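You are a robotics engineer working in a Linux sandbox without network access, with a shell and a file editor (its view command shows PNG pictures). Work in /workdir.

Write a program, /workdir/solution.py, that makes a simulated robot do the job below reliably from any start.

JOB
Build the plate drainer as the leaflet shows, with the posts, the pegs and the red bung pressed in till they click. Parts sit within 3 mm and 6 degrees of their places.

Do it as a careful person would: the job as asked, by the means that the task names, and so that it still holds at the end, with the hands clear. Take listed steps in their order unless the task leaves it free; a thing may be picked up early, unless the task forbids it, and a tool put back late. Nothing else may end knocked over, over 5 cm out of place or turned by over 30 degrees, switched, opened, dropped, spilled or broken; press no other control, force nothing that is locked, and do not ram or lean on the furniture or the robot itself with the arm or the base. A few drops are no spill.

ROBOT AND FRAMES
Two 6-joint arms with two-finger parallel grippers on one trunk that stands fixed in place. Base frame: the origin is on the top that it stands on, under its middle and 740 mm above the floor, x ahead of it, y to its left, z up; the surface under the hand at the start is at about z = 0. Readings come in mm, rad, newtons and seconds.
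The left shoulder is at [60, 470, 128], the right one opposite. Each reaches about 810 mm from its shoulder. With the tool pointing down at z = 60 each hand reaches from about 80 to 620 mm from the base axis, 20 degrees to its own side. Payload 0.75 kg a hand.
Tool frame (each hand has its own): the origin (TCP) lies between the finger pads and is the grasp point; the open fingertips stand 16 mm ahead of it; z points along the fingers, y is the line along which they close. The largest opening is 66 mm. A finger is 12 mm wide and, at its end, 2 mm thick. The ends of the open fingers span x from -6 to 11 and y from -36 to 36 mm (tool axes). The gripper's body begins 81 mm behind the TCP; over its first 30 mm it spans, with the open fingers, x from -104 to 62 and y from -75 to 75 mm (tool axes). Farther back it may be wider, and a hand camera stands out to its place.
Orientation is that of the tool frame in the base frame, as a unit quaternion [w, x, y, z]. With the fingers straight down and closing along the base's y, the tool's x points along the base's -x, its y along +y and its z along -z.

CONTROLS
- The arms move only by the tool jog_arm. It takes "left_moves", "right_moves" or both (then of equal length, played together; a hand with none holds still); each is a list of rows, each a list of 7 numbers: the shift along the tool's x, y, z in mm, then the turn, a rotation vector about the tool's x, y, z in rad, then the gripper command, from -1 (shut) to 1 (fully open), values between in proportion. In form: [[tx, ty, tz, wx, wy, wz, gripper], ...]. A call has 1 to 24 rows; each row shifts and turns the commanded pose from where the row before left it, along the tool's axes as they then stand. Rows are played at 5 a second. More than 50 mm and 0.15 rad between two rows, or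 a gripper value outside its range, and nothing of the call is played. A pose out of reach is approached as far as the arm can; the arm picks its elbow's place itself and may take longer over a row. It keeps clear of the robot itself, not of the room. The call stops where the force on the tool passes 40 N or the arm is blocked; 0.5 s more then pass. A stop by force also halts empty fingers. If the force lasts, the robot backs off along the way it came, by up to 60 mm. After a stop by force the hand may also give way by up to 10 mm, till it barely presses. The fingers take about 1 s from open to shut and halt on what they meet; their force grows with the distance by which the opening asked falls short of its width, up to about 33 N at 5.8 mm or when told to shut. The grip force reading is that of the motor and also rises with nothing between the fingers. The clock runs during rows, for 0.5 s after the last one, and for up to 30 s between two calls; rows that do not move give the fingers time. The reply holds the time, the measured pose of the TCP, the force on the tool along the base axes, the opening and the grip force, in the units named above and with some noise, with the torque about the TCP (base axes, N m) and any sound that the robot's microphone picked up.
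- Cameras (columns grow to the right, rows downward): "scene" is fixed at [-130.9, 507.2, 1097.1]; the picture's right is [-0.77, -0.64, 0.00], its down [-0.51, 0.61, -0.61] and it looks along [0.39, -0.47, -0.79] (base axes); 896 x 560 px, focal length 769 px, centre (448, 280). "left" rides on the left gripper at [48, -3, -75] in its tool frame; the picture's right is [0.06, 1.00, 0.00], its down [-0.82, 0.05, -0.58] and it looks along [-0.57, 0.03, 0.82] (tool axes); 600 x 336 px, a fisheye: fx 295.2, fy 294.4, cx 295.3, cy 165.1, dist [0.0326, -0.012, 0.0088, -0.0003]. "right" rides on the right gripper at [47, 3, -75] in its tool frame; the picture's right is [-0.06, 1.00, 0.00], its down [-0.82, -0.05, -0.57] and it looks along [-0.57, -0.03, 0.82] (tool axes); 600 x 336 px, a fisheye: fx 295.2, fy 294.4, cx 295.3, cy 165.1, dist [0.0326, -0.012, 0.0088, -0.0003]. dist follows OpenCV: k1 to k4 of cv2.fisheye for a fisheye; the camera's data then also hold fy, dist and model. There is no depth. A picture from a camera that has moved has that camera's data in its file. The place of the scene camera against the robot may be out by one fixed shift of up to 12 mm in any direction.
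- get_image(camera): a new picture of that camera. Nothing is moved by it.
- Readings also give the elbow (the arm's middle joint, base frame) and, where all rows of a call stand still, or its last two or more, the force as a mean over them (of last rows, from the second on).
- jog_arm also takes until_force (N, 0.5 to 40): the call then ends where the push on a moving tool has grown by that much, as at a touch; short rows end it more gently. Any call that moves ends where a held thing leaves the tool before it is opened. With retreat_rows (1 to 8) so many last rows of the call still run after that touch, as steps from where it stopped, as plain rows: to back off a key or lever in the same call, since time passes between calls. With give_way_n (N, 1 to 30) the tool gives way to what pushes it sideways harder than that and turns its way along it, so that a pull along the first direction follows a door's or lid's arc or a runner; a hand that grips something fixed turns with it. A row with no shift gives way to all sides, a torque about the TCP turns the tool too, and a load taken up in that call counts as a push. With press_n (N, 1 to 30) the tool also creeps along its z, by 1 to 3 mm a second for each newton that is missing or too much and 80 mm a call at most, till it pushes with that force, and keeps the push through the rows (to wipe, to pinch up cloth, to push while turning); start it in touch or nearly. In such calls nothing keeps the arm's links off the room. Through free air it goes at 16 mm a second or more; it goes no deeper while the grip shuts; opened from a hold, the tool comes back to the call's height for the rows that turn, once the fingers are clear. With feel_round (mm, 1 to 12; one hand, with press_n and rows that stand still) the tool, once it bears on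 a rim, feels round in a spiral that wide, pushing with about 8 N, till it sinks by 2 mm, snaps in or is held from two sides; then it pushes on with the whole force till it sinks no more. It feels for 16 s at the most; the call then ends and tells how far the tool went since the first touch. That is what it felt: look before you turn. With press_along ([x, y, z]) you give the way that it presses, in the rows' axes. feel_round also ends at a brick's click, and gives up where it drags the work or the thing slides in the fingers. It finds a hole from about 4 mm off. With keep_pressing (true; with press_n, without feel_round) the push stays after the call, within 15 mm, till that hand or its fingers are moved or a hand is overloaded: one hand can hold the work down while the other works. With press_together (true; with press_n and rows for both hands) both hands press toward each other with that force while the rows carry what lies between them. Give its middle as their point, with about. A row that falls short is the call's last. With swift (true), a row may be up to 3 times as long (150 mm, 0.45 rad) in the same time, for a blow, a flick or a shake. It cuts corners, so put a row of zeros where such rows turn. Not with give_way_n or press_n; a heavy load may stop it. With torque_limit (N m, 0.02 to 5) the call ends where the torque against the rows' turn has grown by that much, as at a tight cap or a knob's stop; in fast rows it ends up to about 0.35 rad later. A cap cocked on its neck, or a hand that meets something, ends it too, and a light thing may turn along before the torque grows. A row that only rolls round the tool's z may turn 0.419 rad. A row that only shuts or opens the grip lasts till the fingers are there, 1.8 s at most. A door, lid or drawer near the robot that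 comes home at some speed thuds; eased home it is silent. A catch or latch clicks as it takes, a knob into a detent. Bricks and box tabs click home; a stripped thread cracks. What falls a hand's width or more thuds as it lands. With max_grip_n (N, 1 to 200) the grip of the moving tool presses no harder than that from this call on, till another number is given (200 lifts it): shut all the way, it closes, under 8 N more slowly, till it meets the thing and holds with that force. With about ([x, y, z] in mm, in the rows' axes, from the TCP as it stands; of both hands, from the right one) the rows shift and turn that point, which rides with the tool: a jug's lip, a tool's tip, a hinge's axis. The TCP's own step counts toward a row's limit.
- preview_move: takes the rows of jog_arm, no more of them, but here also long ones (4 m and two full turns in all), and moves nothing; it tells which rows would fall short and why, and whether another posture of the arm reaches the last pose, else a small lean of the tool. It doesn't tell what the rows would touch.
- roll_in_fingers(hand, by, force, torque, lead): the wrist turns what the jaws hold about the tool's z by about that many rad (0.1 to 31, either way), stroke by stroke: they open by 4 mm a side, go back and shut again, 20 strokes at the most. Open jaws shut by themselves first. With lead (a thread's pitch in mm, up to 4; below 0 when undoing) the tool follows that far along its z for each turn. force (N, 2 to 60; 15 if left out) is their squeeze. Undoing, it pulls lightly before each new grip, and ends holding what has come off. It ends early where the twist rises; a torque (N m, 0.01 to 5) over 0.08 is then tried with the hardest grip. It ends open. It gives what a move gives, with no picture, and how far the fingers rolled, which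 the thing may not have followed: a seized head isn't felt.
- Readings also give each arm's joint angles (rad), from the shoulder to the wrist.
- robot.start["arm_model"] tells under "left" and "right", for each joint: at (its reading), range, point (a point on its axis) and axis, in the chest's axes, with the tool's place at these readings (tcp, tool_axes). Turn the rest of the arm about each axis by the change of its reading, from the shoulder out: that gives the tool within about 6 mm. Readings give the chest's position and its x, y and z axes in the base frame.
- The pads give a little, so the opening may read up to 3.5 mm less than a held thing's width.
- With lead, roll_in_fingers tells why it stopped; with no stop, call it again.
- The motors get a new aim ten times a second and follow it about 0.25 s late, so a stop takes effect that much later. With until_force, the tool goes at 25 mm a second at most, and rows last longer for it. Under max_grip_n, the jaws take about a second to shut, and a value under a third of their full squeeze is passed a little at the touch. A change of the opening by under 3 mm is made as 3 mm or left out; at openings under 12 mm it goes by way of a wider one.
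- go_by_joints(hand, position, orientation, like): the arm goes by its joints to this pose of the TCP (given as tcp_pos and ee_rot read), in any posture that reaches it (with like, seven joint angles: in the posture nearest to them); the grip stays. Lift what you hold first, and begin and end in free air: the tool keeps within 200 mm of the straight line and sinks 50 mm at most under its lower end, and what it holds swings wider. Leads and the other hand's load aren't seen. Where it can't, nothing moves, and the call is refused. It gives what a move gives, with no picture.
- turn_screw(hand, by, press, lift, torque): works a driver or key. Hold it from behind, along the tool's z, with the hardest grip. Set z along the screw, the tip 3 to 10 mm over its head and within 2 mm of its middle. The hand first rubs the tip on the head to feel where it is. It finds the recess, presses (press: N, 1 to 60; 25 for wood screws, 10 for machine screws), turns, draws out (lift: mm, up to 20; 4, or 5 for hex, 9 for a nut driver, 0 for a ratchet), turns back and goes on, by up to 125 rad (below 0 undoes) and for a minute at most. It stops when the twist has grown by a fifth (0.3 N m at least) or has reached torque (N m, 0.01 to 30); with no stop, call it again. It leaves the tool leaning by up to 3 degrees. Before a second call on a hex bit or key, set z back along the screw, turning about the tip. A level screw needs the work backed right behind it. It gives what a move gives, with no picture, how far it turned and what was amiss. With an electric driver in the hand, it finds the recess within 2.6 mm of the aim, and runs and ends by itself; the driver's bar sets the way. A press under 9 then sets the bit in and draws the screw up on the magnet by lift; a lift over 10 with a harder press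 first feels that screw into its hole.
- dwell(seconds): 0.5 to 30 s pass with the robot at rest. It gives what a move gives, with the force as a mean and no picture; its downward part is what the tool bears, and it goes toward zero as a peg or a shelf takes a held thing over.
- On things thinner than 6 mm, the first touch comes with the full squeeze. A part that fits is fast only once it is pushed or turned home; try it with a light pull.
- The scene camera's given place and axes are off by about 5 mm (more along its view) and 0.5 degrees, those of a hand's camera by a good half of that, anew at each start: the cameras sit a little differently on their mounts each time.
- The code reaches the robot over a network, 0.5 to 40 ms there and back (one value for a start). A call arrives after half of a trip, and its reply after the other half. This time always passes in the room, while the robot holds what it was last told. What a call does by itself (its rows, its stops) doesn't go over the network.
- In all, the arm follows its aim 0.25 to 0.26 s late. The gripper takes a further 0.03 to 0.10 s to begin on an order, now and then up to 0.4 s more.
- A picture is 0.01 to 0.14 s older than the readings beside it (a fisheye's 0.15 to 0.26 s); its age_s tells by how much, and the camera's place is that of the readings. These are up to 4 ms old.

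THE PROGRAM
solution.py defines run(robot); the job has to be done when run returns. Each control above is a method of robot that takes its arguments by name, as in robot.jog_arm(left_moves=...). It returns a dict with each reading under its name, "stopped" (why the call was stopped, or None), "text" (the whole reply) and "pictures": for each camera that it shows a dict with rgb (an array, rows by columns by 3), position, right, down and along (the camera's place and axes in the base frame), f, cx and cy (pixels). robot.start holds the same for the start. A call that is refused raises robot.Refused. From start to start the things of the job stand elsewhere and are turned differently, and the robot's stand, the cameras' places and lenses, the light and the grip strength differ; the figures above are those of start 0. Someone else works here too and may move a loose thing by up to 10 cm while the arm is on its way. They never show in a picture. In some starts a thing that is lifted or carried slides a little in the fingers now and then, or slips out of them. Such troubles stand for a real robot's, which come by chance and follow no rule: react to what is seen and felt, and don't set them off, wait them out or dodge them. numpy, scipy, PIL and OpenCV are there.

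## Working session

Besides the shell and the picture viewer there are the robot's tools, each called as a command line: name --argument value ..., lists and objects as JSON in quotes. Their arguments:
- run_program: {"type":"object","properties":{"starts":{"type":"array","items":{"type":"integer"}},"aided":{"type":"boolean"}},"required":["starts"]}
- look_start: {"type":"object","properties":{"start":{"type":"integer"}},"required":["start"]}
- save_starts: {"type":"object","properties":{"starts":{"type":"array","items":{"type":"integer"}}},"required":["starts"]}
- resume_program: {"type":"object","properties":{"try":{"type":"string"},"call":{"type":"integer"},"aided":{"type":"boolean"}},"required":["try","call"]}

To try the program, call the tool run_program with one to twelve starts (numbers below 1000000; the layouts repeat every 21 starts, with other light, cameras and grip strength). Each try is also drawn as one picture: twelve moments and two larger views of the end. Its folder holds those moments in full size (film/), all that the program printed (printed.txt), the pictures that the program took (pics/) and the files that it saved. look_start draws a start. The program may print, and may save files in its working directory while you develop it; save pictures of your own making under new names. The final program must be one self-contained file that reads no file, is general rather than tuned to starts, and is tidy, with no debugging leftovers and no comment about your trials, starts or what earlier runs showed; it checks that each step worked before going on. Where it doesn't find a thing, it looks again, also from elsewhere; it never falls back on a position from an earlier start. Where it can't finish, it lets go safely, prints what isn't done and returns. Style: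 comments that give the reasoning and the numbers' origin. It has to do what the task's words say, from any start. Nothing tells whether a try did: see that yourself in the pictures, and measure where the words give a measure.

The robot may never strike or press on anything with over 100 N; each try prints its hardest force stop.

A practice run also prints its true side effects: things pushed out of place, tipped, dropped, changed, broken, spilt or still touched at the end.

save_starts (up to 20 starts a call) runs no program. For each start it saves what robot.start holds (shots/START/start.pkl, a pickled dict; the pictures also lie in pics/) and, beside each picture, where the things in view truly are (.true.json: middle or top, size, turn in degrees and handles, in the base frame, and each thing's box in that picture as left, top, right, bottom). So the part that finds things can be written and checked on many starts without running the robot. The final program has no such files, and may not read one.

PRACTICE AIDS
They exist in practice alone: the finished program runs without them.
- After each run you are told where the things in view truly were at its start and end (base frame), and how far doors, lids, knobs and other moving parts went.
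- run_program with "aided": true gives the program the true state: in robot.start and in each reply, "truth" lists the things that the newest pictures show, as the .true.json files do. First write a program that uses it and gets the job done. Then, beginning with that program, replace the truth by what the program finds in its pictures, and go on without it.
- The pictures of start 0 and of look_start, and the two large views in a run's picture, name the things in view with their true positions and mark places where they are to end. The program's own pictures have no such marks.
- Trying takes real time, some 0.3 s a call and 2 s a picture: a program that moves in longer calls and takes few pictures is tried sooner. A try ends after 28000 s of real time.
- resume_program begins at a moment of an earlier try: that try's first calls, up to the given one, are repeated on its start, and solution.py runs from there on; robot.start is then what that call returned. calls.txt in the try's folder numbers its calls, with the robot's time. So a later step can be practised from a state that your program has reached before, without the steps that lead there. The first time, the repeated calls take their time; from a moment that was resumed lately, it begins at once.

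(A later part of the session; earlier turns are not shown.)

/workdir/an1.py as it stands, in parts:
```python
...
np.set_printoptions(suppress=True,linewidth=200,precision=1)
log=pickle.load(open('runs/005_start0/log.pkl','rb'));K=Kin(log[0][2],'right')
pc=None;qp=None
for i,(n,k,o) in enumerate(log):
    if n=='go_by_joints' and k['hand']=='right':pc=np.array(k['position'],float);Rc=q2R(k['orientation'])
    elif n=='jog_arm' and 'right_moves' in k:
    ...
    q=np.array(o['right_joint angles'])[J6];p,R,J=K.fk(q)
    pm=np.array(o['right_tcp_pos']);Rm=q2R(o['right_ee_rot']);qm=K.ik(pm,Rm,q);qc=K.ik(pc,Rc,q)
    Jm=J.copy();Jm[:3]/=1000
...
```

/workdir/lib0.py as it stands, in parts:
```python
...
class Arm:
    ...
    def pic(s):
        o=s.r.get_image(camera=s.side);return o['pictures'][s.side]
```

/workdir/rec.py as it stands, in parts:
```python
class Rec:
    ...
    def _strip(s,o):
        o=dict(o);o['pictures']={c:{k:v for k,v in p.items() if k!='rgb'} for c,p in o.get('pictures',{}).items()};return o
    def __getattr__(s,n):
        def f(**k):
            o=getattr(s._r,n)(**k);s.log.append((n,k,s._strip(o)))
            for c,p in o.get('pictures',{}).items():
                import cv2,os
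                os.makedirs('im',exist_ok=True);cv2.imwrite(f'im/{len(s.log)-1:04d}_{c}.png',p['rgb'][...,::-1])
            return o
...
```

View /workdir/v/a.png

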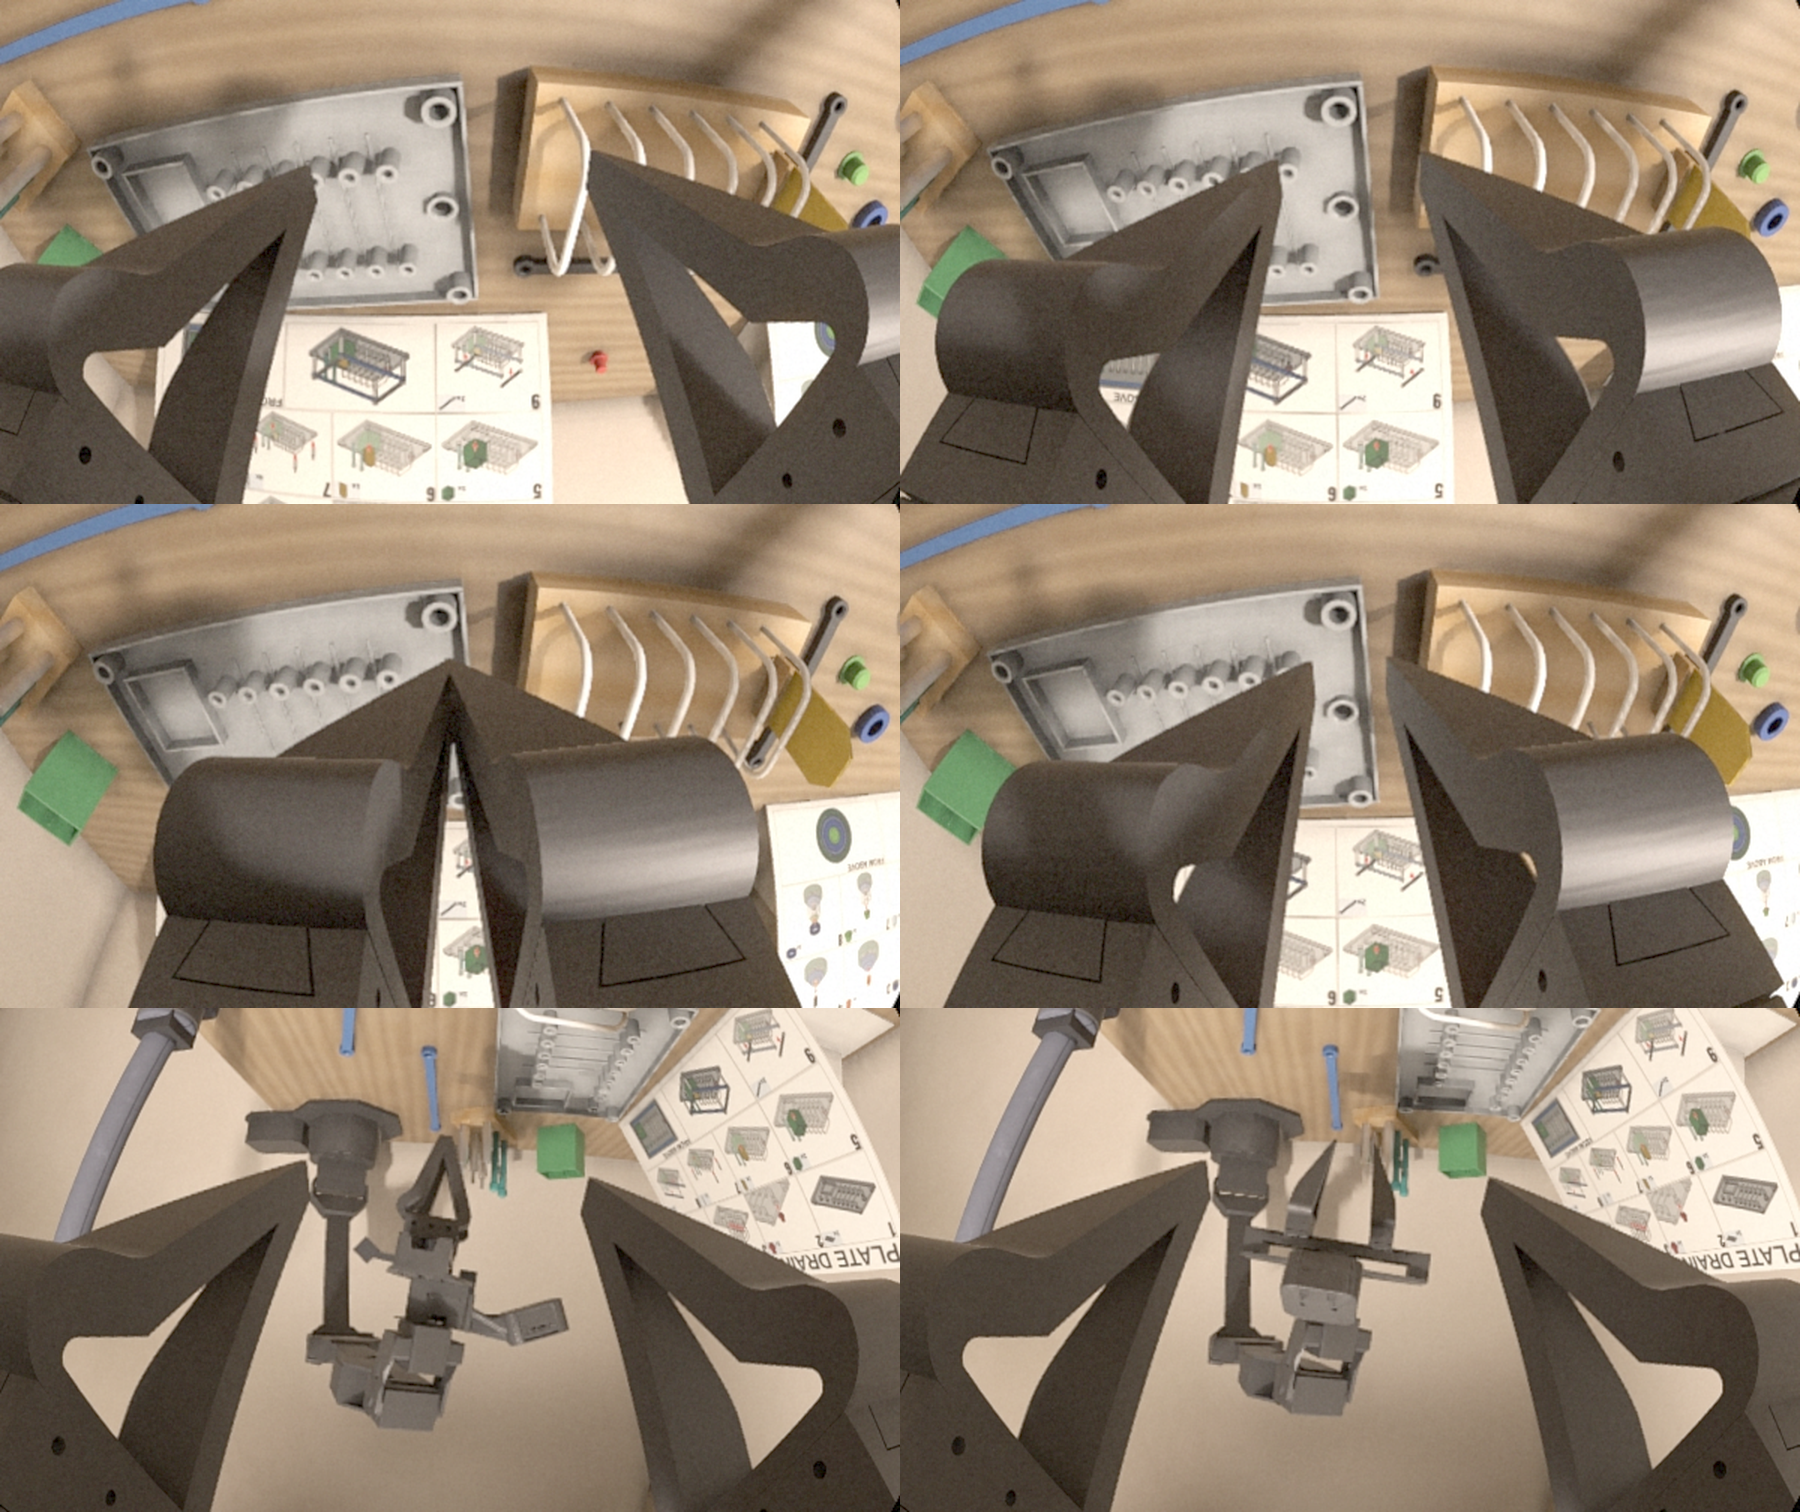

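```bash
cd /workdir; mkdir -p src; cat > src/10_geometry.py <<'E'
# ---------------------------------------------------------------------------------------------
# Geometry. Lengths are in mm, angles in rad; a pose is a 4 x 4 matrix.
# ---------------------------------------------------------------------------------------------

X, Y, Z = np.eye(3)
DEG = np.pi / 180


def unit(v):
    v = np.asarray(v, float)
    return v / np.maximum(np.linalg.norm(v, axis=-1, keepdims=True), 1e-12)


def dots(a, b):
    return np.einsum("...i,...i->...", a, b)


def rotation(vector):
    return cv2.Rodrigues(np.array(vector, float))[0]


def rotation_vector(matrix):
    return Rotation.from_matrix(matrix).as_rotvec()


def pose(position=(0, 0, 0), axes=np.eye(3)):
    result = np.eye(4)
    result[:3, :3], result[:3, 3] = axes, position
    return result


def shift(x=0.0, y=0.0, z=0.0):
    return pose((x, y, z))


def spin(axis, angle):
    return pose(axes=rotation(np.asarray(axis) * angle))


def nudge(six):
    """The pose given by a shift and a rotation vector."""
    return pose(six[:3], rotation(six[3:]))


def six_of(t):
    return np.r_[t[:3, 3], rotation_vector(t[:3, :3])]


def inverse(t):
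    return pose(-t[:3, :3].T @ t[:3, 3], t[:3, :3].T)


def moved(t, points):
    return np.asarray(points, float) @ t[:3, :3].T + t[:3, 3]


def carry(t):
    """The matrix that restates a small nudge made in frame t in the frame that t is given in."""
    result = np.zeros((6, 6))
    result[:3, :3] = result[3:, 3:] = t[:3, :3]
    result[:3, 3:] = np.cross(t[:3, 3], t[:3, :3].T).T
    return result


def heading(t):
    return np.arctan2(t[1, 0], t[0, 0])


def on_table(x, y, yaw, z=0.0):
    return shift(x, y, z) @ spin(Z, yaw)


def tilt(t):
    return np.arccos(np.clip(t[2, 2], -1, 1))


def wrap(angle, period=2 * np.pi):
    return (angle + period / 2) % period - period / 2


def spread(mm, degrees):
    """A covariance of a pose from standard deviations (one number or three for each kind)."""
    return np.diag(np.r_[np.ones(3) * mm, np.ones(3) * degrees * DEG] ** 2)


E
cat > src/20_shape.py <<'E'
# ---------------------------------------------------------------------------------------------
# Shapes: the edges of a thing that a camera can follow, and the solids that hide other edges.
# ---------------------------------------------------------------------------------------------

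# A cue weighs red, green and blue so that the thing comes out higher than what lies behind it.
ANY, BRIGHT, DARK, BLUISH, REDDISH, GREENISH, TEALISH, YELLOWISH = range(8)
CUES = unit([(0, 0, 0), (1, 1, 1), (-1, -1, -1), (-1, 0, 1), (2, -1.5, -0.5), (-1.4, 2, -0.6),
             (-2, 1, 1), (0.7, 1.3, -2)])


class Shape:
    """Sample points on the edges of a rigid thing, in its own frame.

    A sharp edge has a tangent and the normals of its two faces. The outline of a round bar is
    kept as a point on the axis with a signed radius, since it moves with the viewpoint.
    """

    def __init__(self):
        self.samples = np.zeros((0, 14))    # point, tangent, two normals, radius, cue
        self.bars = np.zeros((0, 7))        # solid cylinders: two ends, radius
        self.boxes = np.zeros((0, 6))       # solid boxes: lowest and highest corner

    def add(self, points, tangent, face_a, face_b, radius, cue):
        rows = np.zeros((len(points), 14))
        rows[:, :3], rows[:, 3:6] = points, unit(tangent)
        rows[:, 6:9], rows[:, 9:12] = unit(face_a), unit(face_b)
        rows[:, 12], rows[:, 13] = radius, cue
        self.samples = np.vstack([self.samples, rows])

    @staticmethod
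    def between(a, b, step):
        a, b = np.asarray(a, float), np.asarray(b, float)
        count = max(1, int(round(np.linalg.norm(b - a) / step)))
        return a + np.outer((np.arange(count) + 0.5) / count, b - a), b - a

    def line(self, a, b, face_a, face_b, cue, step=5.0):
        self.add(*self.between(a, b, step), face_a, face_b, 0, cue)

    def outline(self, a, b, radius, cue, step=4.0):
        for sign in (1, -1):
            self.add(*self.between(a, b, step), Z, Z, sign * radius, cue)

    def ring(self, centre, radius, face_a, face_b, cue, count=16, keep=None):
        """A level circle; the faces' normals are given as (outward, upward)."""
        angles = (np.arange(count) + 0.5) * 2 * np.pi / count
        out = np.c_[np.cos(angles), np.sin(angles), np.zeros(count)]
        if keep is not None:
            out = out[keep(out)]
        self.add(np.asarray(centre) + radius * out, np.cross(Z, out), face_a[0] * out + face_a[1] * Z,
                 face_b[0] * out + face_b[1] * Z, 0, cue)

    def frame(self, half_x, half_y, z, face, sign, cue, centre=(0, 0), step=5.0):
        """A level rectangle between a face with normal `face` and walls that look out or in."""
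        middle = np.r_[centre, z]
        for out, along, far, long in ((X, Y, half_x, half_y), (Y, X, half_y, half_x)):
            for side in (1, -1):
                at = middle + side * far * out
                self.line(at - (long - 1) * along, at + (long - 1) * along, face, sign * side * out, cue, step)

    def solid_bar(self, a, b, radius):
        self.bars = np.vstack([self.bars, np.r_[a, b, radius]])

    def solid_box(self, low, high):
        self.boxes = np.vstack([self.boxes, np.r_[low, high]])

    def solid_walls(self, half_x, half_y, thick, top, centre=(0, 0)):
        x, y = centre
        for side in (1, -1):
            xs = sorted((x + side * half_x, x + side * (half_x - thick)))
            ys = sorted((y + side * half_y, y + side * (half_y - thick)))
            self.solid_box((xs[0], y - half_y, 0), (xs[1], y + half_y, top))
            self.solid_box((x - half_x, ys[0], 0), (x + half_x, ys[1], top))

    def plus(self, other, offset=(0, 0, 0)):
        """This shape with another one added at an offset."""
        offset, result = np.asarray(offset, float), Shape()
        result.samples = np.vstack([self.samples, other.samples + np.r_[offset, np.zeros(11)]])
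        result.bars = np.vstack([self.bars, other.bars + np.r_[offset, offset, 0]])
        result.boxes = np.vstack([self.boxes, other.boxes + np.r_[offset, offset]])
        return result

    def facing(self, eye):
        """The edges turned to an eye: points, tangents, a way to the side the cue favours, cues
        and the samples' numbers."""
        point, tangent, face_a, face_b = (self.samples[:, i:i + 3].copy() for i in (0, 3, 6, 9))
        radius, cue = self.samples[:, 12], self.samples[:, 13].astype(int)
        sight = unit(eye - point)
        to_a, to_b = dots(face_a, sight), dots(face_b, sight)
        side = -(face_a + face_b)
        keep = np.maximum(to_a, to_b) > 0.12
        # Where both faces show, the one that looks upward is the brighter: the light is overhead.
        crease = np.minimum(to_a, to_b) > 0.05
        rise = face_a[:, 2] - face_b[:, 2]
        side[crease] = (np.sign(rise + 1e-6)[:, None] * (face_a - face_b))[crease]
        round_ = radius != 0
        cue = np.where(crease & ~round_, np.where(abs(rise) > 0.4, BRIGHT, ANY), cue)
        across = np.cross(tangent, sight)
        out = unit(across) * np.sign(radius)[:, None]
        point += out * abs(radius)[:, None]
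        side[round_] = -out[round_]
        keep = np.where(round_, True, keep) & (np.linalg.norm(across, axis=1) > 0.15)
        return point[keep], tangent[keep], side[keep], cue[keep], np.flatnonzero(keep)

    def hides(self, eye, points, grow, slack):
        """Which points lie more than `slack` behind one of the solids, grown by `grow`."""
        length = np.linalg.norm(points - eye, axis=1)[:, None]
        ray = (points - eye) / length
        hidden = np.zeros(len(points), bool)
        with np.errstate(divide="ignore", invalid="ignore"):
            if len(self.boxes):
                a = (self.boxes[:, :3] - grow - eye) / ray[:, None]
                b = (self.boxes[:, 3:] + grow - eye) / ray[:, None]
                enter, leave = np.minimum(a, b).max(2), np.maximum(a, b).min(2)
                hidden |= ((enter < leave) & (leave > 0) & (enter < length - slack)).any(1)
            if len(self.bars):
                axis = self.bars[:, 3:6] - self.bars[:, :3]
                long = np.linalg.norm(axis, axis=1)
                axis, start = axis / long[:, None], eye - self.bars[:, :3]
                climb, height = ray @ axis.T, dots(start, axis)
                square, mixed = 1 - climb ** 2, ray @ start.T - climb * height
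                rest = dots(start, start) - height ** 2 - (self.bars[:, 6] + grow) ** 2
                root = np.sqrt(mixed ** 2 - square * rest)
                a, b = (-grow - height) / climb, (long + grow - height) / climb
                enter = np.maximum((-mixed - root) / square, np.minimum(a, b))
                leave = np.minimum((-mixed + root) / square, np.maximum(a, b))
                hidden |= ((enter < leave) & (leave > 0) & (enter < length - slack)).any(1)
        return hidden


E
cat > src/30_photo.py <<'E'
# ---------------------------------------------------------------------------------------------
# Pictures, and fitting a shape to the edges in one.
# ---------------------------------------------------------------------------------------------

class Fit:
    """A shape's pose in the camera's frame, how firmly the picture holds it, and how well it fits."""

    def __init__(self, place, information=np.zeros((6, 6)), count=0, support=0.0, on_edge=None):
        self.place, self.information = place, information
        self.count, self.support, self.on_edge = count, support, on_edge


class Photo:
    def __init__(self, picture):
        self.focal = np.array([picture["f"], picture.get("fy", picture["f"])], float)
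        self.centre = np.array([picture["cx"], picture["cy"]], float)
        self.bend = picture.get("dist")
        self.rgb = cv2.GaussianBlur(np.asarray(picture["rgb"], np.float32), (0, 0), 0.6)
        self.size = np.array(self.rgb.shape[1::-1])
        self.clear = np.zeros(self.rgb.shape[:2], np.uint8)
        self.clear[3:-3, 3:-3] = 1
        self.maps = {}

    def bent(self, angle):
        """OpenCV's fisheye model: the factor by which the lens stretches an angle off its axis."""
        a, k = np.minimum(angle, 1.4) ** 2, self.bend
        return 1 + a * (k[0] + a * (k[1] + a * (k[2] + a * k[3])))

    def project(self, points):
        if self.bend is None:
            return points[..., :2] / np.maximum(points[..., 2:], 1e-3) * self.focal + self.centre
        off = np.hypot(points[..., 0], points[..., 1]) + 1e-9
        angle = np.arctan2(off, points[..., 2])
        return points[..., :2] * (angle * self.bent(angle) / off)[..., None] * self.focal + self.centre

    def rays(self, pixels):
        flat = (np.asarray(pixels, float) - self.centre) / self.focal
        if self.bend is None:
            return unit(np.concatenate([flat, np.ones_like(flat[..., :1])], -1))
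        angle = off = np.linalg.norm(flat, axis=-1, keepdims=True) + 1e-9
        for _ in range(6):
            angle = off / self.bent(angle)
        return np.concatenate([flat * np.sin(angle) / off, np.cos(angle)], -1)

    def cover(self, corners, margin):
        """Rule out the part of the picture behind a convex body."""
        i, j = np.triu_indices(len(corners), 1)
        share = np.linspace(0, 1, 7)[:, None, None]
        pixels = self.project(corners[i] * share + corners[j] * (1 - share)).reshape(-1, 2)
        hull = cv2.convexHull(pixels.round().astype(np.int32))
        cv2.fillConvexPoly(self.clear, hull, 0)
        cv2.polylines(self.clear, [hull], True, 0, 2 * margin)

    def shows(self, pixels):
        at = np.clip(pixels.round().astype(int), 0, self.size - 1)
        return self.clear[at[..., 1], at[..., 0]] > 0

    def edges(self, shape, place, others=()):
        """The shape's edge points in view: points, pixels, normals in the picture, cues, numbers."""
        eye = inverse(place)[:3, 3]
        point, tangent, side, cue, number = shape.facing(eye)
        seen = moved(place, point)
        pixel = self.project(seen)
        keep = np.flatnonzero(self.shows(pixel))
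        keep = keep[~shape.hides(eye, point[keep], -0.2, 3.5)]
        for other, other_place in others:
            back = inverse(other_place)
            keep = keep[~other.hides(back[:3, 3], moved(back, seen[keep]), 1.0, 4.0)]
        point, pixel = point[keep], pixel[keep]
        along = unit(self.project(moved(place, point + 0.1 * tangent[keep])) - pixel)
        normal = along[:, ::-1] * (1, -1)
        inward = dots(normal, self.project(moved(place, point + 0.1 * side[keep])) - pixel)
        return point, pixel, normal * np.where(inward < 0, -1, 1)[:, None], cue[keep], number[keep]

    def slopes(self, place, point):
        """How each point's pixel moves with a nudge of the shape: points x 2 x 6."""
        pixel = self.project(moved(place, point))
        by_shift = np.stack([self.project(moved(place, point + 0.01 * e)) - pixel for e in (X, Y, Z)], 2) / 0.01
        return np.concatenate([by_shift, np.cross(point[:, None], by_shift)], 2)

    @staticmethod
    def edginess(slope, level, cue):
        """Contrast per pixel, counted only where the colour changes the way the cue expects."""
        size = np.linalg.norm(slope, axis=-1) / (level.mean(-1) + 25)
        change = slope / (level + 25)
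        agree = dots(change, CUES[cue]) / (np.linalg.norm(change, axis=-1) + 1e-6)
        return size * np.where(cue == ANY, 1.0, np.clip(agree / 0.2, 0, 1))

    def crossings(self, pixel, normal, cue, reach):
        """Along each normal: where edges cross it (px) and how clear each is (0 to 1)."""
        steps = np.arange(-reach - 1, reach + 1.01, 0.5)
        line = pixel[:, None] + normal[:, None] * steps[:, None]
        profile = 0
        for aside in (-1.2, 0, 1.2):
            at = (line + aside * (normal[:, ::-1] * (1, -1))[:, None]).astype(np.float32)
            profile = profile + cv2.remap(self.rgb, at, None, cv2.INTER_CUBIC, borderMode=cv2.BORDER_REPLICATE) / 3
        slope = profile[:, 2:] - profile[:, :-2]
        level = cv2.blur(profile, (9, 1))[:, 1:-1]
        clear = self.edginess(slope, level, cue[:, None]) * self.shows(line[:, 1:-1])
        size = np.linalg.norm(slope, axis=2)
        before, here, after = size[:, :-2], size[:, 1:-1], size[:, 2:]
        peak = (here > before) & (here >= after)
        where = steps[2:-2] + 0.25 * peak * (before - after) / np.minimum(before - 2 * here + after, -1e-6)
        clear = clear[:, 1:-1] ** 2
        # The cameras' grain gives contrasts of about 0.02 a pixel; a plain edge gives 0.1 or more.
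        return where, peak * clear / (clear + 0.06 ** 2)

    def fit(self, shape, guess, doubt, others=(), reach=6.0, start=None):
        """Pull a shape onto the edges within `reach` px, held by the guess and its covariance."""
        place = guess if start is None else start
        hold = np.linalg.inv(doubt)
        for span in (reach, max(3.0, reach / 2), 2.5):
            point, pixel, normal, cue, number = self.edges(shape, place, others)
            if len(point) < 6:
                return Fit(guess)
            rows = np.einsum("ni,nij->nj", normal, self.slopes(place, point))
            where, clear = self.crossings(pixel, normal, cue, span)
            astray, step = six_of(inverse(guess) @ place), np.zeros(6)
            for width in np.geomspace(span * 0.6, max(0.7, span / 6), 6):
                miss = where - (rows @ step)[:, None]
                weights = clear * np.exp(-0.5 * (miss / width) ** 2)
                best = np.arange(len(point)), weights.argmax(1)
                # Neighbouring points share their errors, so each counts as good to 1.2 px only.
                weight = weights[best] / max(1.2, width) ** 2
                information = (rows.T * weight) @ rows
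                step = np.linalg.solve(information + hold, rows.T @ (weight * where[best]) - hold @ astray)
            place = place @ nudge(step)
        on_edge = np.full(len(shape.samples), np.nan)
        on_edge[number] = weights[best]
        return Fit(place, information, len(point), weights[best].mean(), on_edge)

    def edge_map(self, cue, blur):
        """For 12 directions: how near each pixel is to an edge that suits the cue."""
        if (cue, blur) not in self.maps:
            small = cv2.resize(self.rgb, None, fx=0.5, fy=0.5, interpolation=cv2.INTER_AREA)
            clear = self.clear[::2, ::2][:small.shape[0], :small.shape[1]]
            level = cv2.blur(small, (3, 3))
            dx, dy = (cv2.Sobel(small, -1, *d, scale=1 / 8) for d in ((1, 0), (0, 1)))
            angles = np.arange(12) * np.pi / 6
            layers = np.array([self.edginess(dx * np.cos(a) + dy * np.sin(a), level, cue) for a in angles])
            layers = layers * (layers > 0.88 * layers.max(0)) * clear
            layers = (layers ** 2 / (layers ** 2 + 0.08 ** 2)).astype(np.float32)
            disc = cv2.getStructuringElement(cv2.MORPH_ELLIPSE, (2 * blur - 1,) * 2)
            for layer in layers:
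                layer[:] = cv2.GaussianBlur(cv2.dilate(layer, disc), (0, 0), 0.7 * blur)
                # Clutter has edges everywhere, so only what stands out from the surroundings counts.
                layer -= 0.7 * cv2.blur(layer, (8 * blur + 5,) * 2)
            self.maps[cue, blur] = layers * clear
        return self.maps[cue, blur]

    def search(self, shape, guess, doubt, others=(), tries=4000):
        """Find a shape whose pose is too unsure for fit(): score random poses, then fit the best."""
        point, pixel, normal, cue, _ = self.edges(shape, guess, others)
        if len(point) < 6:
            return Fit(guess)
        root = np.linalg.cholesky(doubt)
        slopes = self.slopes(guess, point).reshape(-1, 6) @ root
        sizes, ways = np.linalg.eigh(slopes.T @ slopes / len(point))
        sizes = np.sqrt(np.maximum(sizes, 1e-9))    # px of movement for each independent way to err
        if sizes[-1] < 2.5:
            return self.fit(shape, guess, doubt, others)
        random = np.random.default_rng(0)
        some = random.permutation(len(point))[:220]
        point, cue = point[some], cue[some]
        layer = np.round(np.arctan2(normal[some, 1], normal[some, 0]) * 6 / np.pi).astype(int) % 12

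        def scores(draws, blur):
            steps = draws @ ways.T @ root.T
            turned = Rotation.from_rotvec(steps[:, 3:]).as_matrix() @ point.T
            seen = moved(guess, turned.transpose(0, 2, 1) + steps[:, None, :3]).astype(np.float32)
            at = np.clip((self.project(seen) / 2 + 0.25).astype(int), 0, self.size // 2 - 1)
            total = sum(self.edge_map(c, blur)[layer[cue == c], at[:, cue == c, 1], at[:, cue == c, 0]].sum(1)
                        for c in np.unique(cue))
            return total / len(point) - 0.002 * (draws ** 2).sum(1)

        def leaders(draws, blur, count):
            draws = draws[np.argsort(-scores(draws, blur))]
            chosen = []
            while len(draws) and len(chosen) < count:
                chosen.append(draws[0])
                draws = draws[np.linalg.norm((draws - draws[0]) * sizes, axis=1) > 2.5 * blur]
            return np.array(chosen)

        best = leaders(1.2 * random.normal(size=(tries, 6)), 3, 25)
        for blur, scatter, count in ((3, 4.0, 15), (2, 2.5, 8), (1, 1.5, 5), (1, 0.8, 3)):
            draws = np.repeat(best, 1200 // len(best), 0)
            draws += random.normal(size=draws.shape) * np.minimum(scatter / sizes, 0.6)
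            best = leaders(np.vstack([best, draws]), blur, count)
        fits = [self.fit(shape, guess, doubt, others, 5.0, guess @ nudge(root @ ways @ b)) for b in best]
        return max(fits, key=lambda f: f.support * f.count ** 0.5)


E
cat > src/00_head.py <<'E'
"""Builds the plate drainer."""

import cv2
import numpy as np
from scipy.spatial.transform import Rotation

E
cat > dv.py <<'E'
"""Offline helpers."""
import glob,json,pickle,time,sys
for _f in sorted(glob.glob('/workdir/src/*.py')): exec(compile(open(_f).read(),_f,'exec'))
np.set_printoptions(suppress=True,linewidth=200,precision=2)
def loadpic(png):
    c=json.load(open(png[:-4]+'.json'));c['rgb']=cv2.imread(png)[...,::-1];return c
def campose(c): return pose(c['position'],Rotation.from_matrix(np.array([c['right'],c['down'],c['along']]).T).as_matrix())
def toolpose(o,side):
    q=o[side+'_ee_rot'];return pose(o[side+'_tcp_pos'],Rotation.from_quat([*q[1:],q[0]]).as_matrix())
def runpics(run):
    log=pickle.load(open(run+'/log.pkl','rb'));last=log[0][2];out=[]
    for i,(n,k,o) in enumerate(log):
        if 'left_tcp_pos' in o:last=o
        if n=='get_image':
            c=dict(o['pictures'][k['camera']]);c['rgb']=cv2.imread(f"{run}/im/{i:04d}_{k['camera']}.png")[...,::-1]
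            out.append((i,k['camera'],c,last))
    return out
def overlay(ph,items,s=3,crop=None,gamma=0.8,mask=True):
    im=cv2.resize((255*(np.clip(ph.rgb,0,255)/255)**gamma).astype(np.uint8),None,fx=s,fy=s,interpolation=cv2.INTER_CUBIC)[...,::-1].copy()
    if mask:
        cs,_=cv2.findContours(cv2.resize(ph.clear,None,fx=s,fy=s,interpolation=cv2.INTER_NEAREST),cv2.RETR_LIST,cv2.CHAIN_APPROX_SIMPLE);cv2.drawContours(im,cs,-1,(255,0,255),1)
    for it in items:
        sh,pl=it[:2];oth=[x[:2] for x in items if x is not it]
        p,px,n,c,num=ph.edges(sh,pl,oth)
        oe=it[2][num] if len(it)>2 and it[2] is not None else np.ones(len(num))
        for a,b,w in zip(px,n,oe):
            a=(a+0.5)*s-0.5;t=b[::-1]*(1,-1)*max(1,s*0.7)
            cv2.line(im,tuple(((a-t)*16).astype(int)),tuple(((a+t)*16).astype(int)),(0,255,0) if w>0.3 else (0,0,255),1,cv2.LINE_AA,4)
    if crop:im=im[int(crop[1]*s):int(crop[3]*s),int(crop[0]*s):int(crop[2]*s)]
    return im
def tile(ims,out,cols=2):
    h=max(i.shape[0] for i in ims);w=max(i.shape[1] for i in ims);M=np.zeros((h*((len(ims)+cols-1)//cols),w*min(cols,len(ims)),3),np.uint8)
    for k,i in enumerate(ims):M[k//cols*h:k//cols*h+i.shape[0],k%cols*w:k%cols*w+i.shape[1]]=i
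    cv2.imwrite('/workdir/v/'+out+'.png',M)
def triang(obs):
    A=np.zeros((3,3));b=np.zeros(3)
    for o,d in obs:
        M=np.eye(3)-np.outer(d,d);A+=M;b+=M@o
    return np.linalg.solve(A,b)
E
cat > an2.py <<'E'
from dv import *
P=runpics('runs/005_start0')
i,s,c,o=P[-7];ph=Photo(c);M=inverse(toolpose(o,s))@campose(c);print(M)
def tr(*obs):
    L=[]
    for (u,v),y in obs:
        d=M[:3,:3]@ph.rays(np.array([(u+.5)/1.5-.5,(v+.5)/1.5-.5]));L.append((M[:3,3]-[0,y,0],d))
    return triang(L).round(1)
print('tip a',tr(((313,167),-33),((376,165),-16.5),((411,660-504),-8.5)),tr(((591,151),33),((521,153),16.5),((487,657-504),8.5)))
print('tip b',tr(((318,201),-33),((382,199),-16.5),((415,699-504),-8.5)),tr(((586,185),33),((520,188),16.5),((487,693-504),8.5)))
print('tri apex',tr(((286,230),-33),((364,225),-16.5),((404,726-504),-8.5)),tr(((620,214),33),((542,216),16.5),((504,722-504),8.5)))
print('screw',tr(((85,455),-33),((201,478),-16.5),((280,991-504),-8.5)),tr(((838,427),33),((718,461),16.5),((642,981-504),8.5)))
print('knuckle out low',tr(((59,402),-16.5),((109,915-504),-8.5),((172,918-504),0)),tr(((867,370),16.5),((807,879-504),8.5),((739,898-504),0)))
print('knuckle out top',tr(((75,262),-16.5),((130,763-504),-8.5),((200,757-504),0)),tr(((820,226),16.5),((765,734-504),8.5),((700,738-504),0)))
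print('label',tr(((41,441),-16.5),((93,962-504),-8.5),((174,977-504),0)),tr(((882,411),16.5),((829,934-504),8.5),((745,959-504),0)))
E
python3 an2.py
```

```text
[[ -0.06  -0.82  -0.57  47.68]
 [  1.    -0.05  -0.03   2.15]
 [  0.    -0.57   0.82 -75.95]
 [  0.     0.     0.     1.  ]]
tip a [ 5.6  0.3 21.6] [ 7.9  1.1 17.2]
tip b [-2.8  0.7 18.8] [-1.7  1.2 18.2]
tri apex [ 2.8  0.3 -2.7] [ 1.5  2.9 -0.7]
screw [ 11.7  -6.1 -60.4] [ 10.7   9.2 -60.2]
knuckle out low [ 17.  -24.5 -57.2] [ 19.5  24.3 -58.6]
knuckle out top [ 28.6 -20.  -47.9] [ 25.9  25.  -44.4]
label [ 20.  -19.7 -64. ] [ 19.5  22.6 -63.9]
```

```bash
cd /workdir; cat >> dv.py <<'E'
def bundle(build,par,views,free,doubt,iters=4,reach=3.0,shared=False,psig=2.0,verbose=True):
    """views: list of dict(ph,place,guess,others,arg). Refines model parameters and poses together."""
    par=dict(par);hold=np.linalg.inv(doubt);nf=len(free)
    for it in range(iters):
        nv=1 if shared else len(views);H=np.zeros((nf+6*nv,)*2);g=np.zeros(nf+6*nv);sup=[];res=[]
        cache={}
        for k,v in enumerate(views):
            arg=v.get('arg',())
            if arg not in cache:cache[arg]=(build(par,*arg),[build({**par,n:par[n]+1e-3},*arg) for n in free])
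            sh,shs=cache[arg];ph=v['ph'];pl=v['place'];eye=inverse(pl)[:3,3]
            p,px,n,c,num=ph.edges(sh,pl,v.get('others',()))
            if len(p)<6:continue
            rows=np.einsum('ni,nij->nj',n,ph.slopes(pl,p));J=np.zeros((len(p),len(g)))
            for j,s2 in enumerate(shs):
                if len(s2.samples)!=len(sh.samples):continue
                p2,_,_,_,n2=s2.facing(eye);full=np.full((len(sh.samples),3),np.nan);full[n2]=p2
                J[:,j]=np.nan_to_num(dots(rows[:,:3],(full[num]-p)/1e-3))
            o=nf+(0 if shared else 6*k);J[:,o:o+6]=rows
            wh,cl=ph.crossings(px,n,c,reach);w=cl*np.exp(-0.5*(wh/(reach*0.45))**2);b=np.arange(len(p)),w.argmax(1);w=w[b];r=wh[b]
            H+=(J.T*w)@J;g+=J.T@(w*r);sup.append(w.mean());res.append(np.sqrt((w*r*r).sum()/w.sum()))
            oe=np.full(len(sh.samples),np.nan);oe[num]=w;v['on']=oe
            if not shared or k==0:H[o:o+6,o:o+6]+=hold;g[o:o+6]-=hold@six_of(inverse(v['guess'])@pl)
        H[:nf,:nf]+=np.eye(nf)/psig**2;d=np.linalg.solve(H+1e-9*np.eye(len(H)),g)
        for j,n in enumerate(free):par[n]+=d[j]
        for k,v in enumerate(views):o=nf+(0 if shared else 6*k);v['place']=v['place']@nudge(d[o:o+6])
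    sd=np.sqrt(np.diag(np.linalg.inv(H+1e-9*np.eye(len(H))))[:nf])
    if verbose:print('support %.2f rms %.2f'%(np.mean(sup),np.mean(res)),' '.join(f'{n}={par[n]:.2f}({s:.2f})' for n,s in zip(free,sd)))
    return par
E
cat > an3.py <<'E'
from dv import *
P=runpics('runs/005_start0')
def build(p,gap):
    s=Shape()
    for sg in (1,-1):
        m=np.array([1,sg,1]);o=np.array([0,sg*gap/2,0])
        a=np.array([p['ax'],p['ay'],p['az']]);a2=np.array([p['ax2'],p['ay2'],-15])
        b=np.array([p['bx'],p['by'],p['bz']]);b2=np.array([p['bx2'],p['by2'],-35])
        t=np.array([p['tx'],p['by'],p['az']])
        s.line(a*m+o+(a2-a)*m*0.03,a2*m+o,[1,0,.3],[1,sg*0.01,.3],DARK,1.5);s.samples[-int(round(np.linalg.norm(a2-a)*.97/1.5)):,6:12]=[0,-sg*.3,-.95,.7,0,.7] 
        s.line(t*m+o,b*m+o,[0,sg*.3,-1],[0,-sg,.6],DARK,1.0)
        s.line(b*m+o,b2*m+o,[.6,sg*.3,-.8],[-.6,-sg*.3,.7],DARK,2.0)
    return s
par=dict(ax=6.5,ay=1.5,az=18.5,ax2=16,ay2=10,bx=-2.2,by=0.3,bz=18.5,bx2=-18,by2=1.5,tx=6.5)
V=[]
for i,s,c,o in P[-7:-3]:
    ph=Photo(c);pl=inverse(campose(c))@toolpose(o,s);V.append(dict(ph=ph,place=pl,guess=pl,arg=(o[s+'_finger_gap'],)))
D=spread([.001,2,.001],[.001,.001,.3])
free=['ax','ay','az','ax2','ay2','bx','by','bz','bx2','by2']
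for r in (12,8,5,3):par=bundle(build,par,V,free,D,3,r,shared=True,psig=5)
print(six_of(inverse(V[0]['guess'])@V[0]['place']))
tile([overlay(v['ph'],[(build(par,*v['arg']),v['place'],v['on'])],2,(100,60,500,336),0.6) for v in V],'a')
E
python3 an3.py
```

```text
support 0.95 rms 1.08 ax=7.51(0.43) ay=2.62(1.24) az=18.16(0.49) ax2=13.58(0.33) ay2=18.17(0.95) bx=-2.24(0.23) by=-0.02(0.08) bz=18.23(0.47) bx2=-19.88(0.33) by2=4.49(0.12)
support 0.97 rms 0.51 ax=7.65(0.40) ay=2.53(1.14) az=17.86(0.49) ax2=13.58(0.31) ay2=18.16(0.87) bx=-2.14(0.23) by=-0.08(0.08) bz=17.91(0.44) bx2=-21.91(0.36) by2=5.44(0.13)
support 0.95 rms 0.44 ax=7.69(0.42) ay=2.44(1.19) az=17.82(0.50) ax2=13.60(0.32) ay2=18.08(0.91) bx=-2.07(0.23) by=-0.08(0.08) bz=17.91(0.44) bx2=-21.96(0.37) by2=5.45(0.13)
support 0.92 rms 0.40 ax=7.64(0.43) ay=2.68(1.22) az=17.76(0.50) ax2=13.62(0.32) ay2=18.03(0.91) bx=-2.03(0.23) by=-0.09(0.08) bz=17.87(0.45) bx2=-22.00(0.37) by2=5.47(0.13)
[-0.    1.12  0.    0.    0.    0.  ]
```

View /workdir/v/a.png

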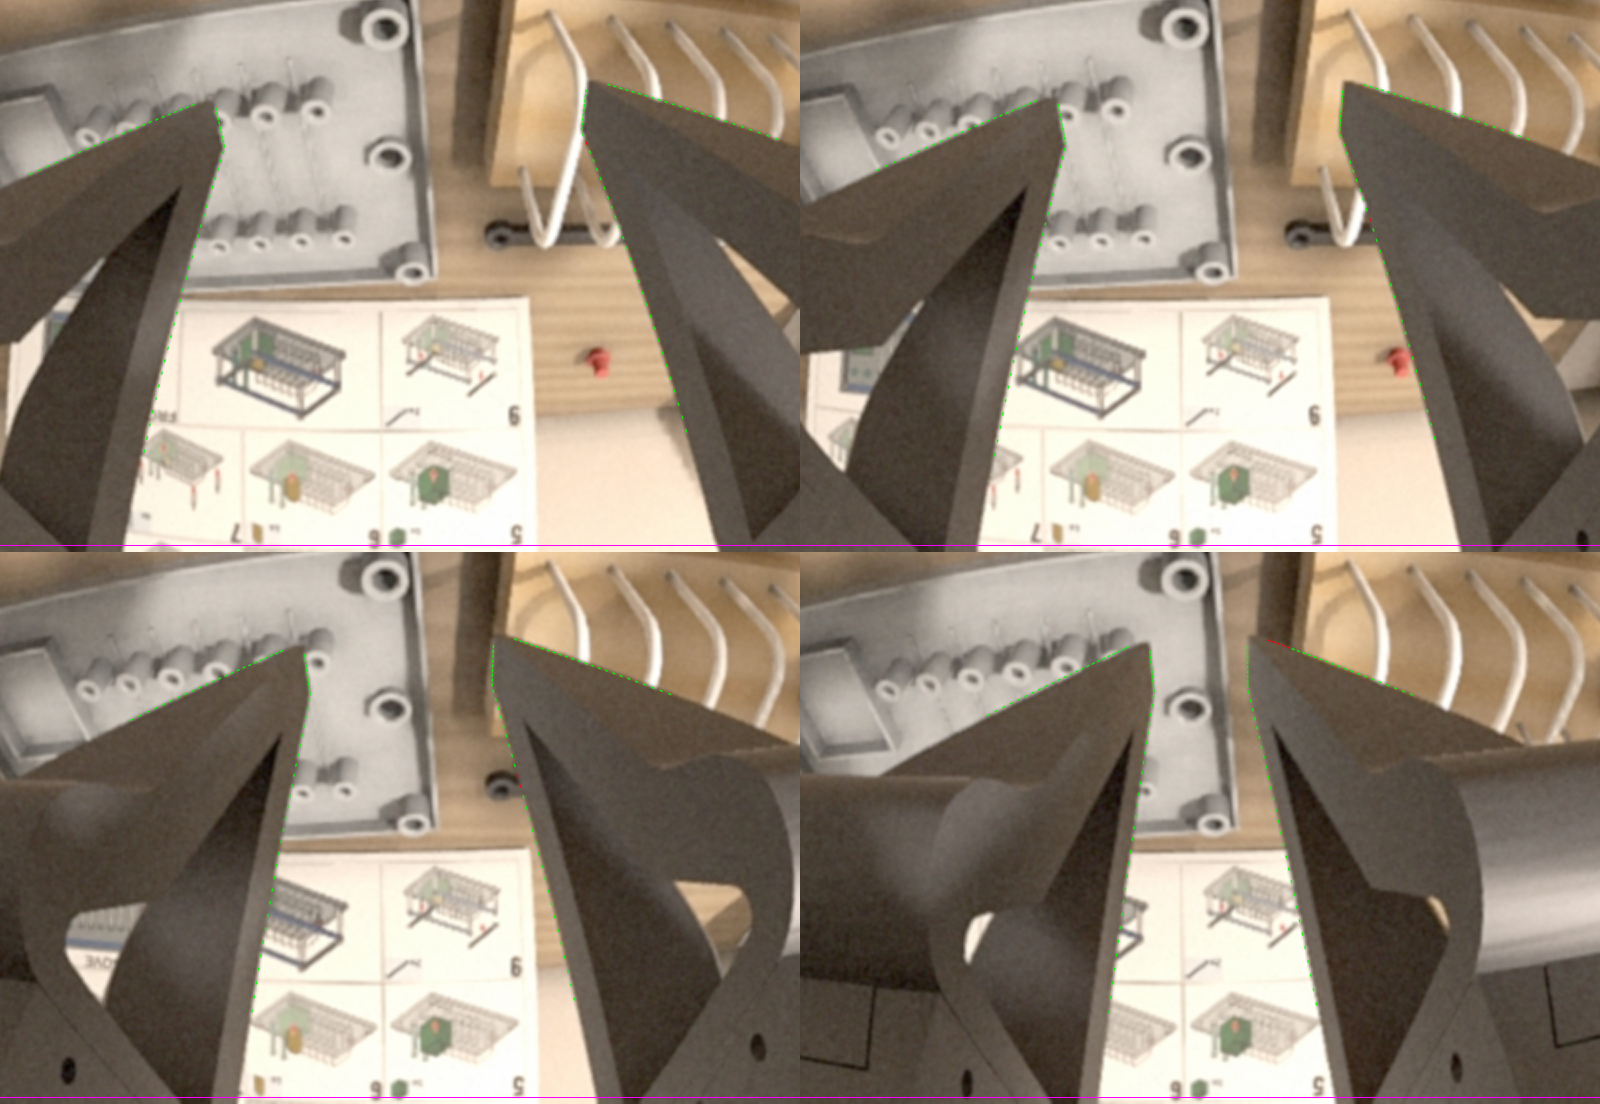

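```bash
cd /workdir; cat > an4.py <<'E'
from dv import *
def finger_shape(gap):
    s=Shape()
    for side in (1,-1):
        m,o=np.array([1,side,1]),side*gap/2*Y
        for a,b,inward in (((7.5,3.1,16.8),(13.6,18,-15),(0,0,-1)),((6.5,-0.1,17.8),(-2,-0.1,17.8),(0,1,0)),((-2,-0.1,17.8),(-22,5.5,-35),(0,1,0))):
            s.add(*s.between(a*m+o,b*m+o,1.5),[.5,0,-.9],-np.array([.5,0,-.9])-inward*m,0,DARK)
    return s
R=[];ims=[]
for k in range(20):
    d=pickle.load(open(f'shots/{k}/start.pkl','rb'))
    for s in('left','right'):
        c=d['pictures'][s];ph=Photo(c);pl=inverse(campose(c))@toolpose(d,s);sh=finger_shape(d[s+'_finger_gap'])
        t=time.time();f=ph.search(sh,pl,spread(2.5,.4),tries=1500);e=six_of(inverse(pl)@f.place);R.append(e)
        print(k,s,e[:3],e[3:]/DEG,f.count,round(f.support,2),round(time.time()-t,2),inverse(pl)[:3,3]) if k<8 or f.support<.7 else 0
R=np.array(R);print(R[::2].mean(0),R[1::2].mean(0),R.std(0))
E
python3 an4.py
```

```text
0 left [0.53 0.54 0.35] [-0.01  0.18  0.01] 136 0.94 0.24 [ 48.13  -3.14 -74.77]
0 right [0.19 1.02 0.53] [0.02 0.25 0.08] 136 0.88 0.23 [ 47.64   2.43 -75.74]
1 left [-1.32 -0.8   0.43] [-0.08  0.03 -0.06] 136 0.89 0.24 [ 47.33  -2.88 -74.78]
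1 right [ 2.85  0.31 -2.81] [ 0.02 -0.02  0.06] 136 0.9 0.24 [ 46.97   2.44 -75.87]
2 left [ 1.4  -2.22 -2.81] [ 0.05 -0.07  0.28] 136 0.91 0.24 [ 47.88  -2.94 -74.38]
2 right [0.97 1.81 0.5 ] [-0.17 -0.07  0.21] 136 0.88 0.24 [ 48.35   3.03 -76.14]
3 left [ 3.27  1.49 -3.94] [-0.    0.02  0.16] 136 0.91 0.23 [ 47.63  -3.24 -74.68]
3 right [ 3.83 -2.83 -0.48] [ 0.32 -0.13 -0.26] 136 0.9 0.23 [ 47.85   2.08 -75.75]
4 left [ 4.48  0.81 -3.24] [ 0.49 -0.07 -0.03] 136 0.9 0.22 [ 47.48  -2.45 -74.36]
4 right [ 0.34 -0.58 -1.84] [ 0.01  0.02 -0.11] 136 0.91 0.22 [ 47.69   3.62 -76.06]
5 left [ 1.34  0.71 -4.23] [ 0.46 -0.12 -0.08] 136 0.94 0.24 [ 47.53  -2.73 -74.97]
5 right [ 2.86 -4.15 -4.03] [0.01 0.16 0.34] 136 0.9 0.24 [ 47.39   3.38 -75.67]
6 left [ 0.89 -1.34 -1.43] [0.11 0.11 0.21] 136 0.92 0.23 [ 48.03  -2.89 -74.48]
6 right [ 5.22 -5.23 -3.9 ] [0.11 0.14 0.15] 136 0.89 0.24 [ 48.15   3.33 -76.06]
7 left [ 3.76 -1.53  1.21] [ 0.38  0.25 -0.17] 136 0.93 0.26 [ 47.98  -2.75 -74.36]
7 right [-2.18 -0.39  3.78] [-0.01  0.02 -0.29] 136 0.93 0.25 [ 47.89   2.92 -75.95]
[ 1.06 -0.33 -1.59  0.    0.    0.  ] [ 1.58 -0.34 -2.24  0.    0.   -0.  ] [2.26 1.7  2.92 0.   0.   0.  ]
```

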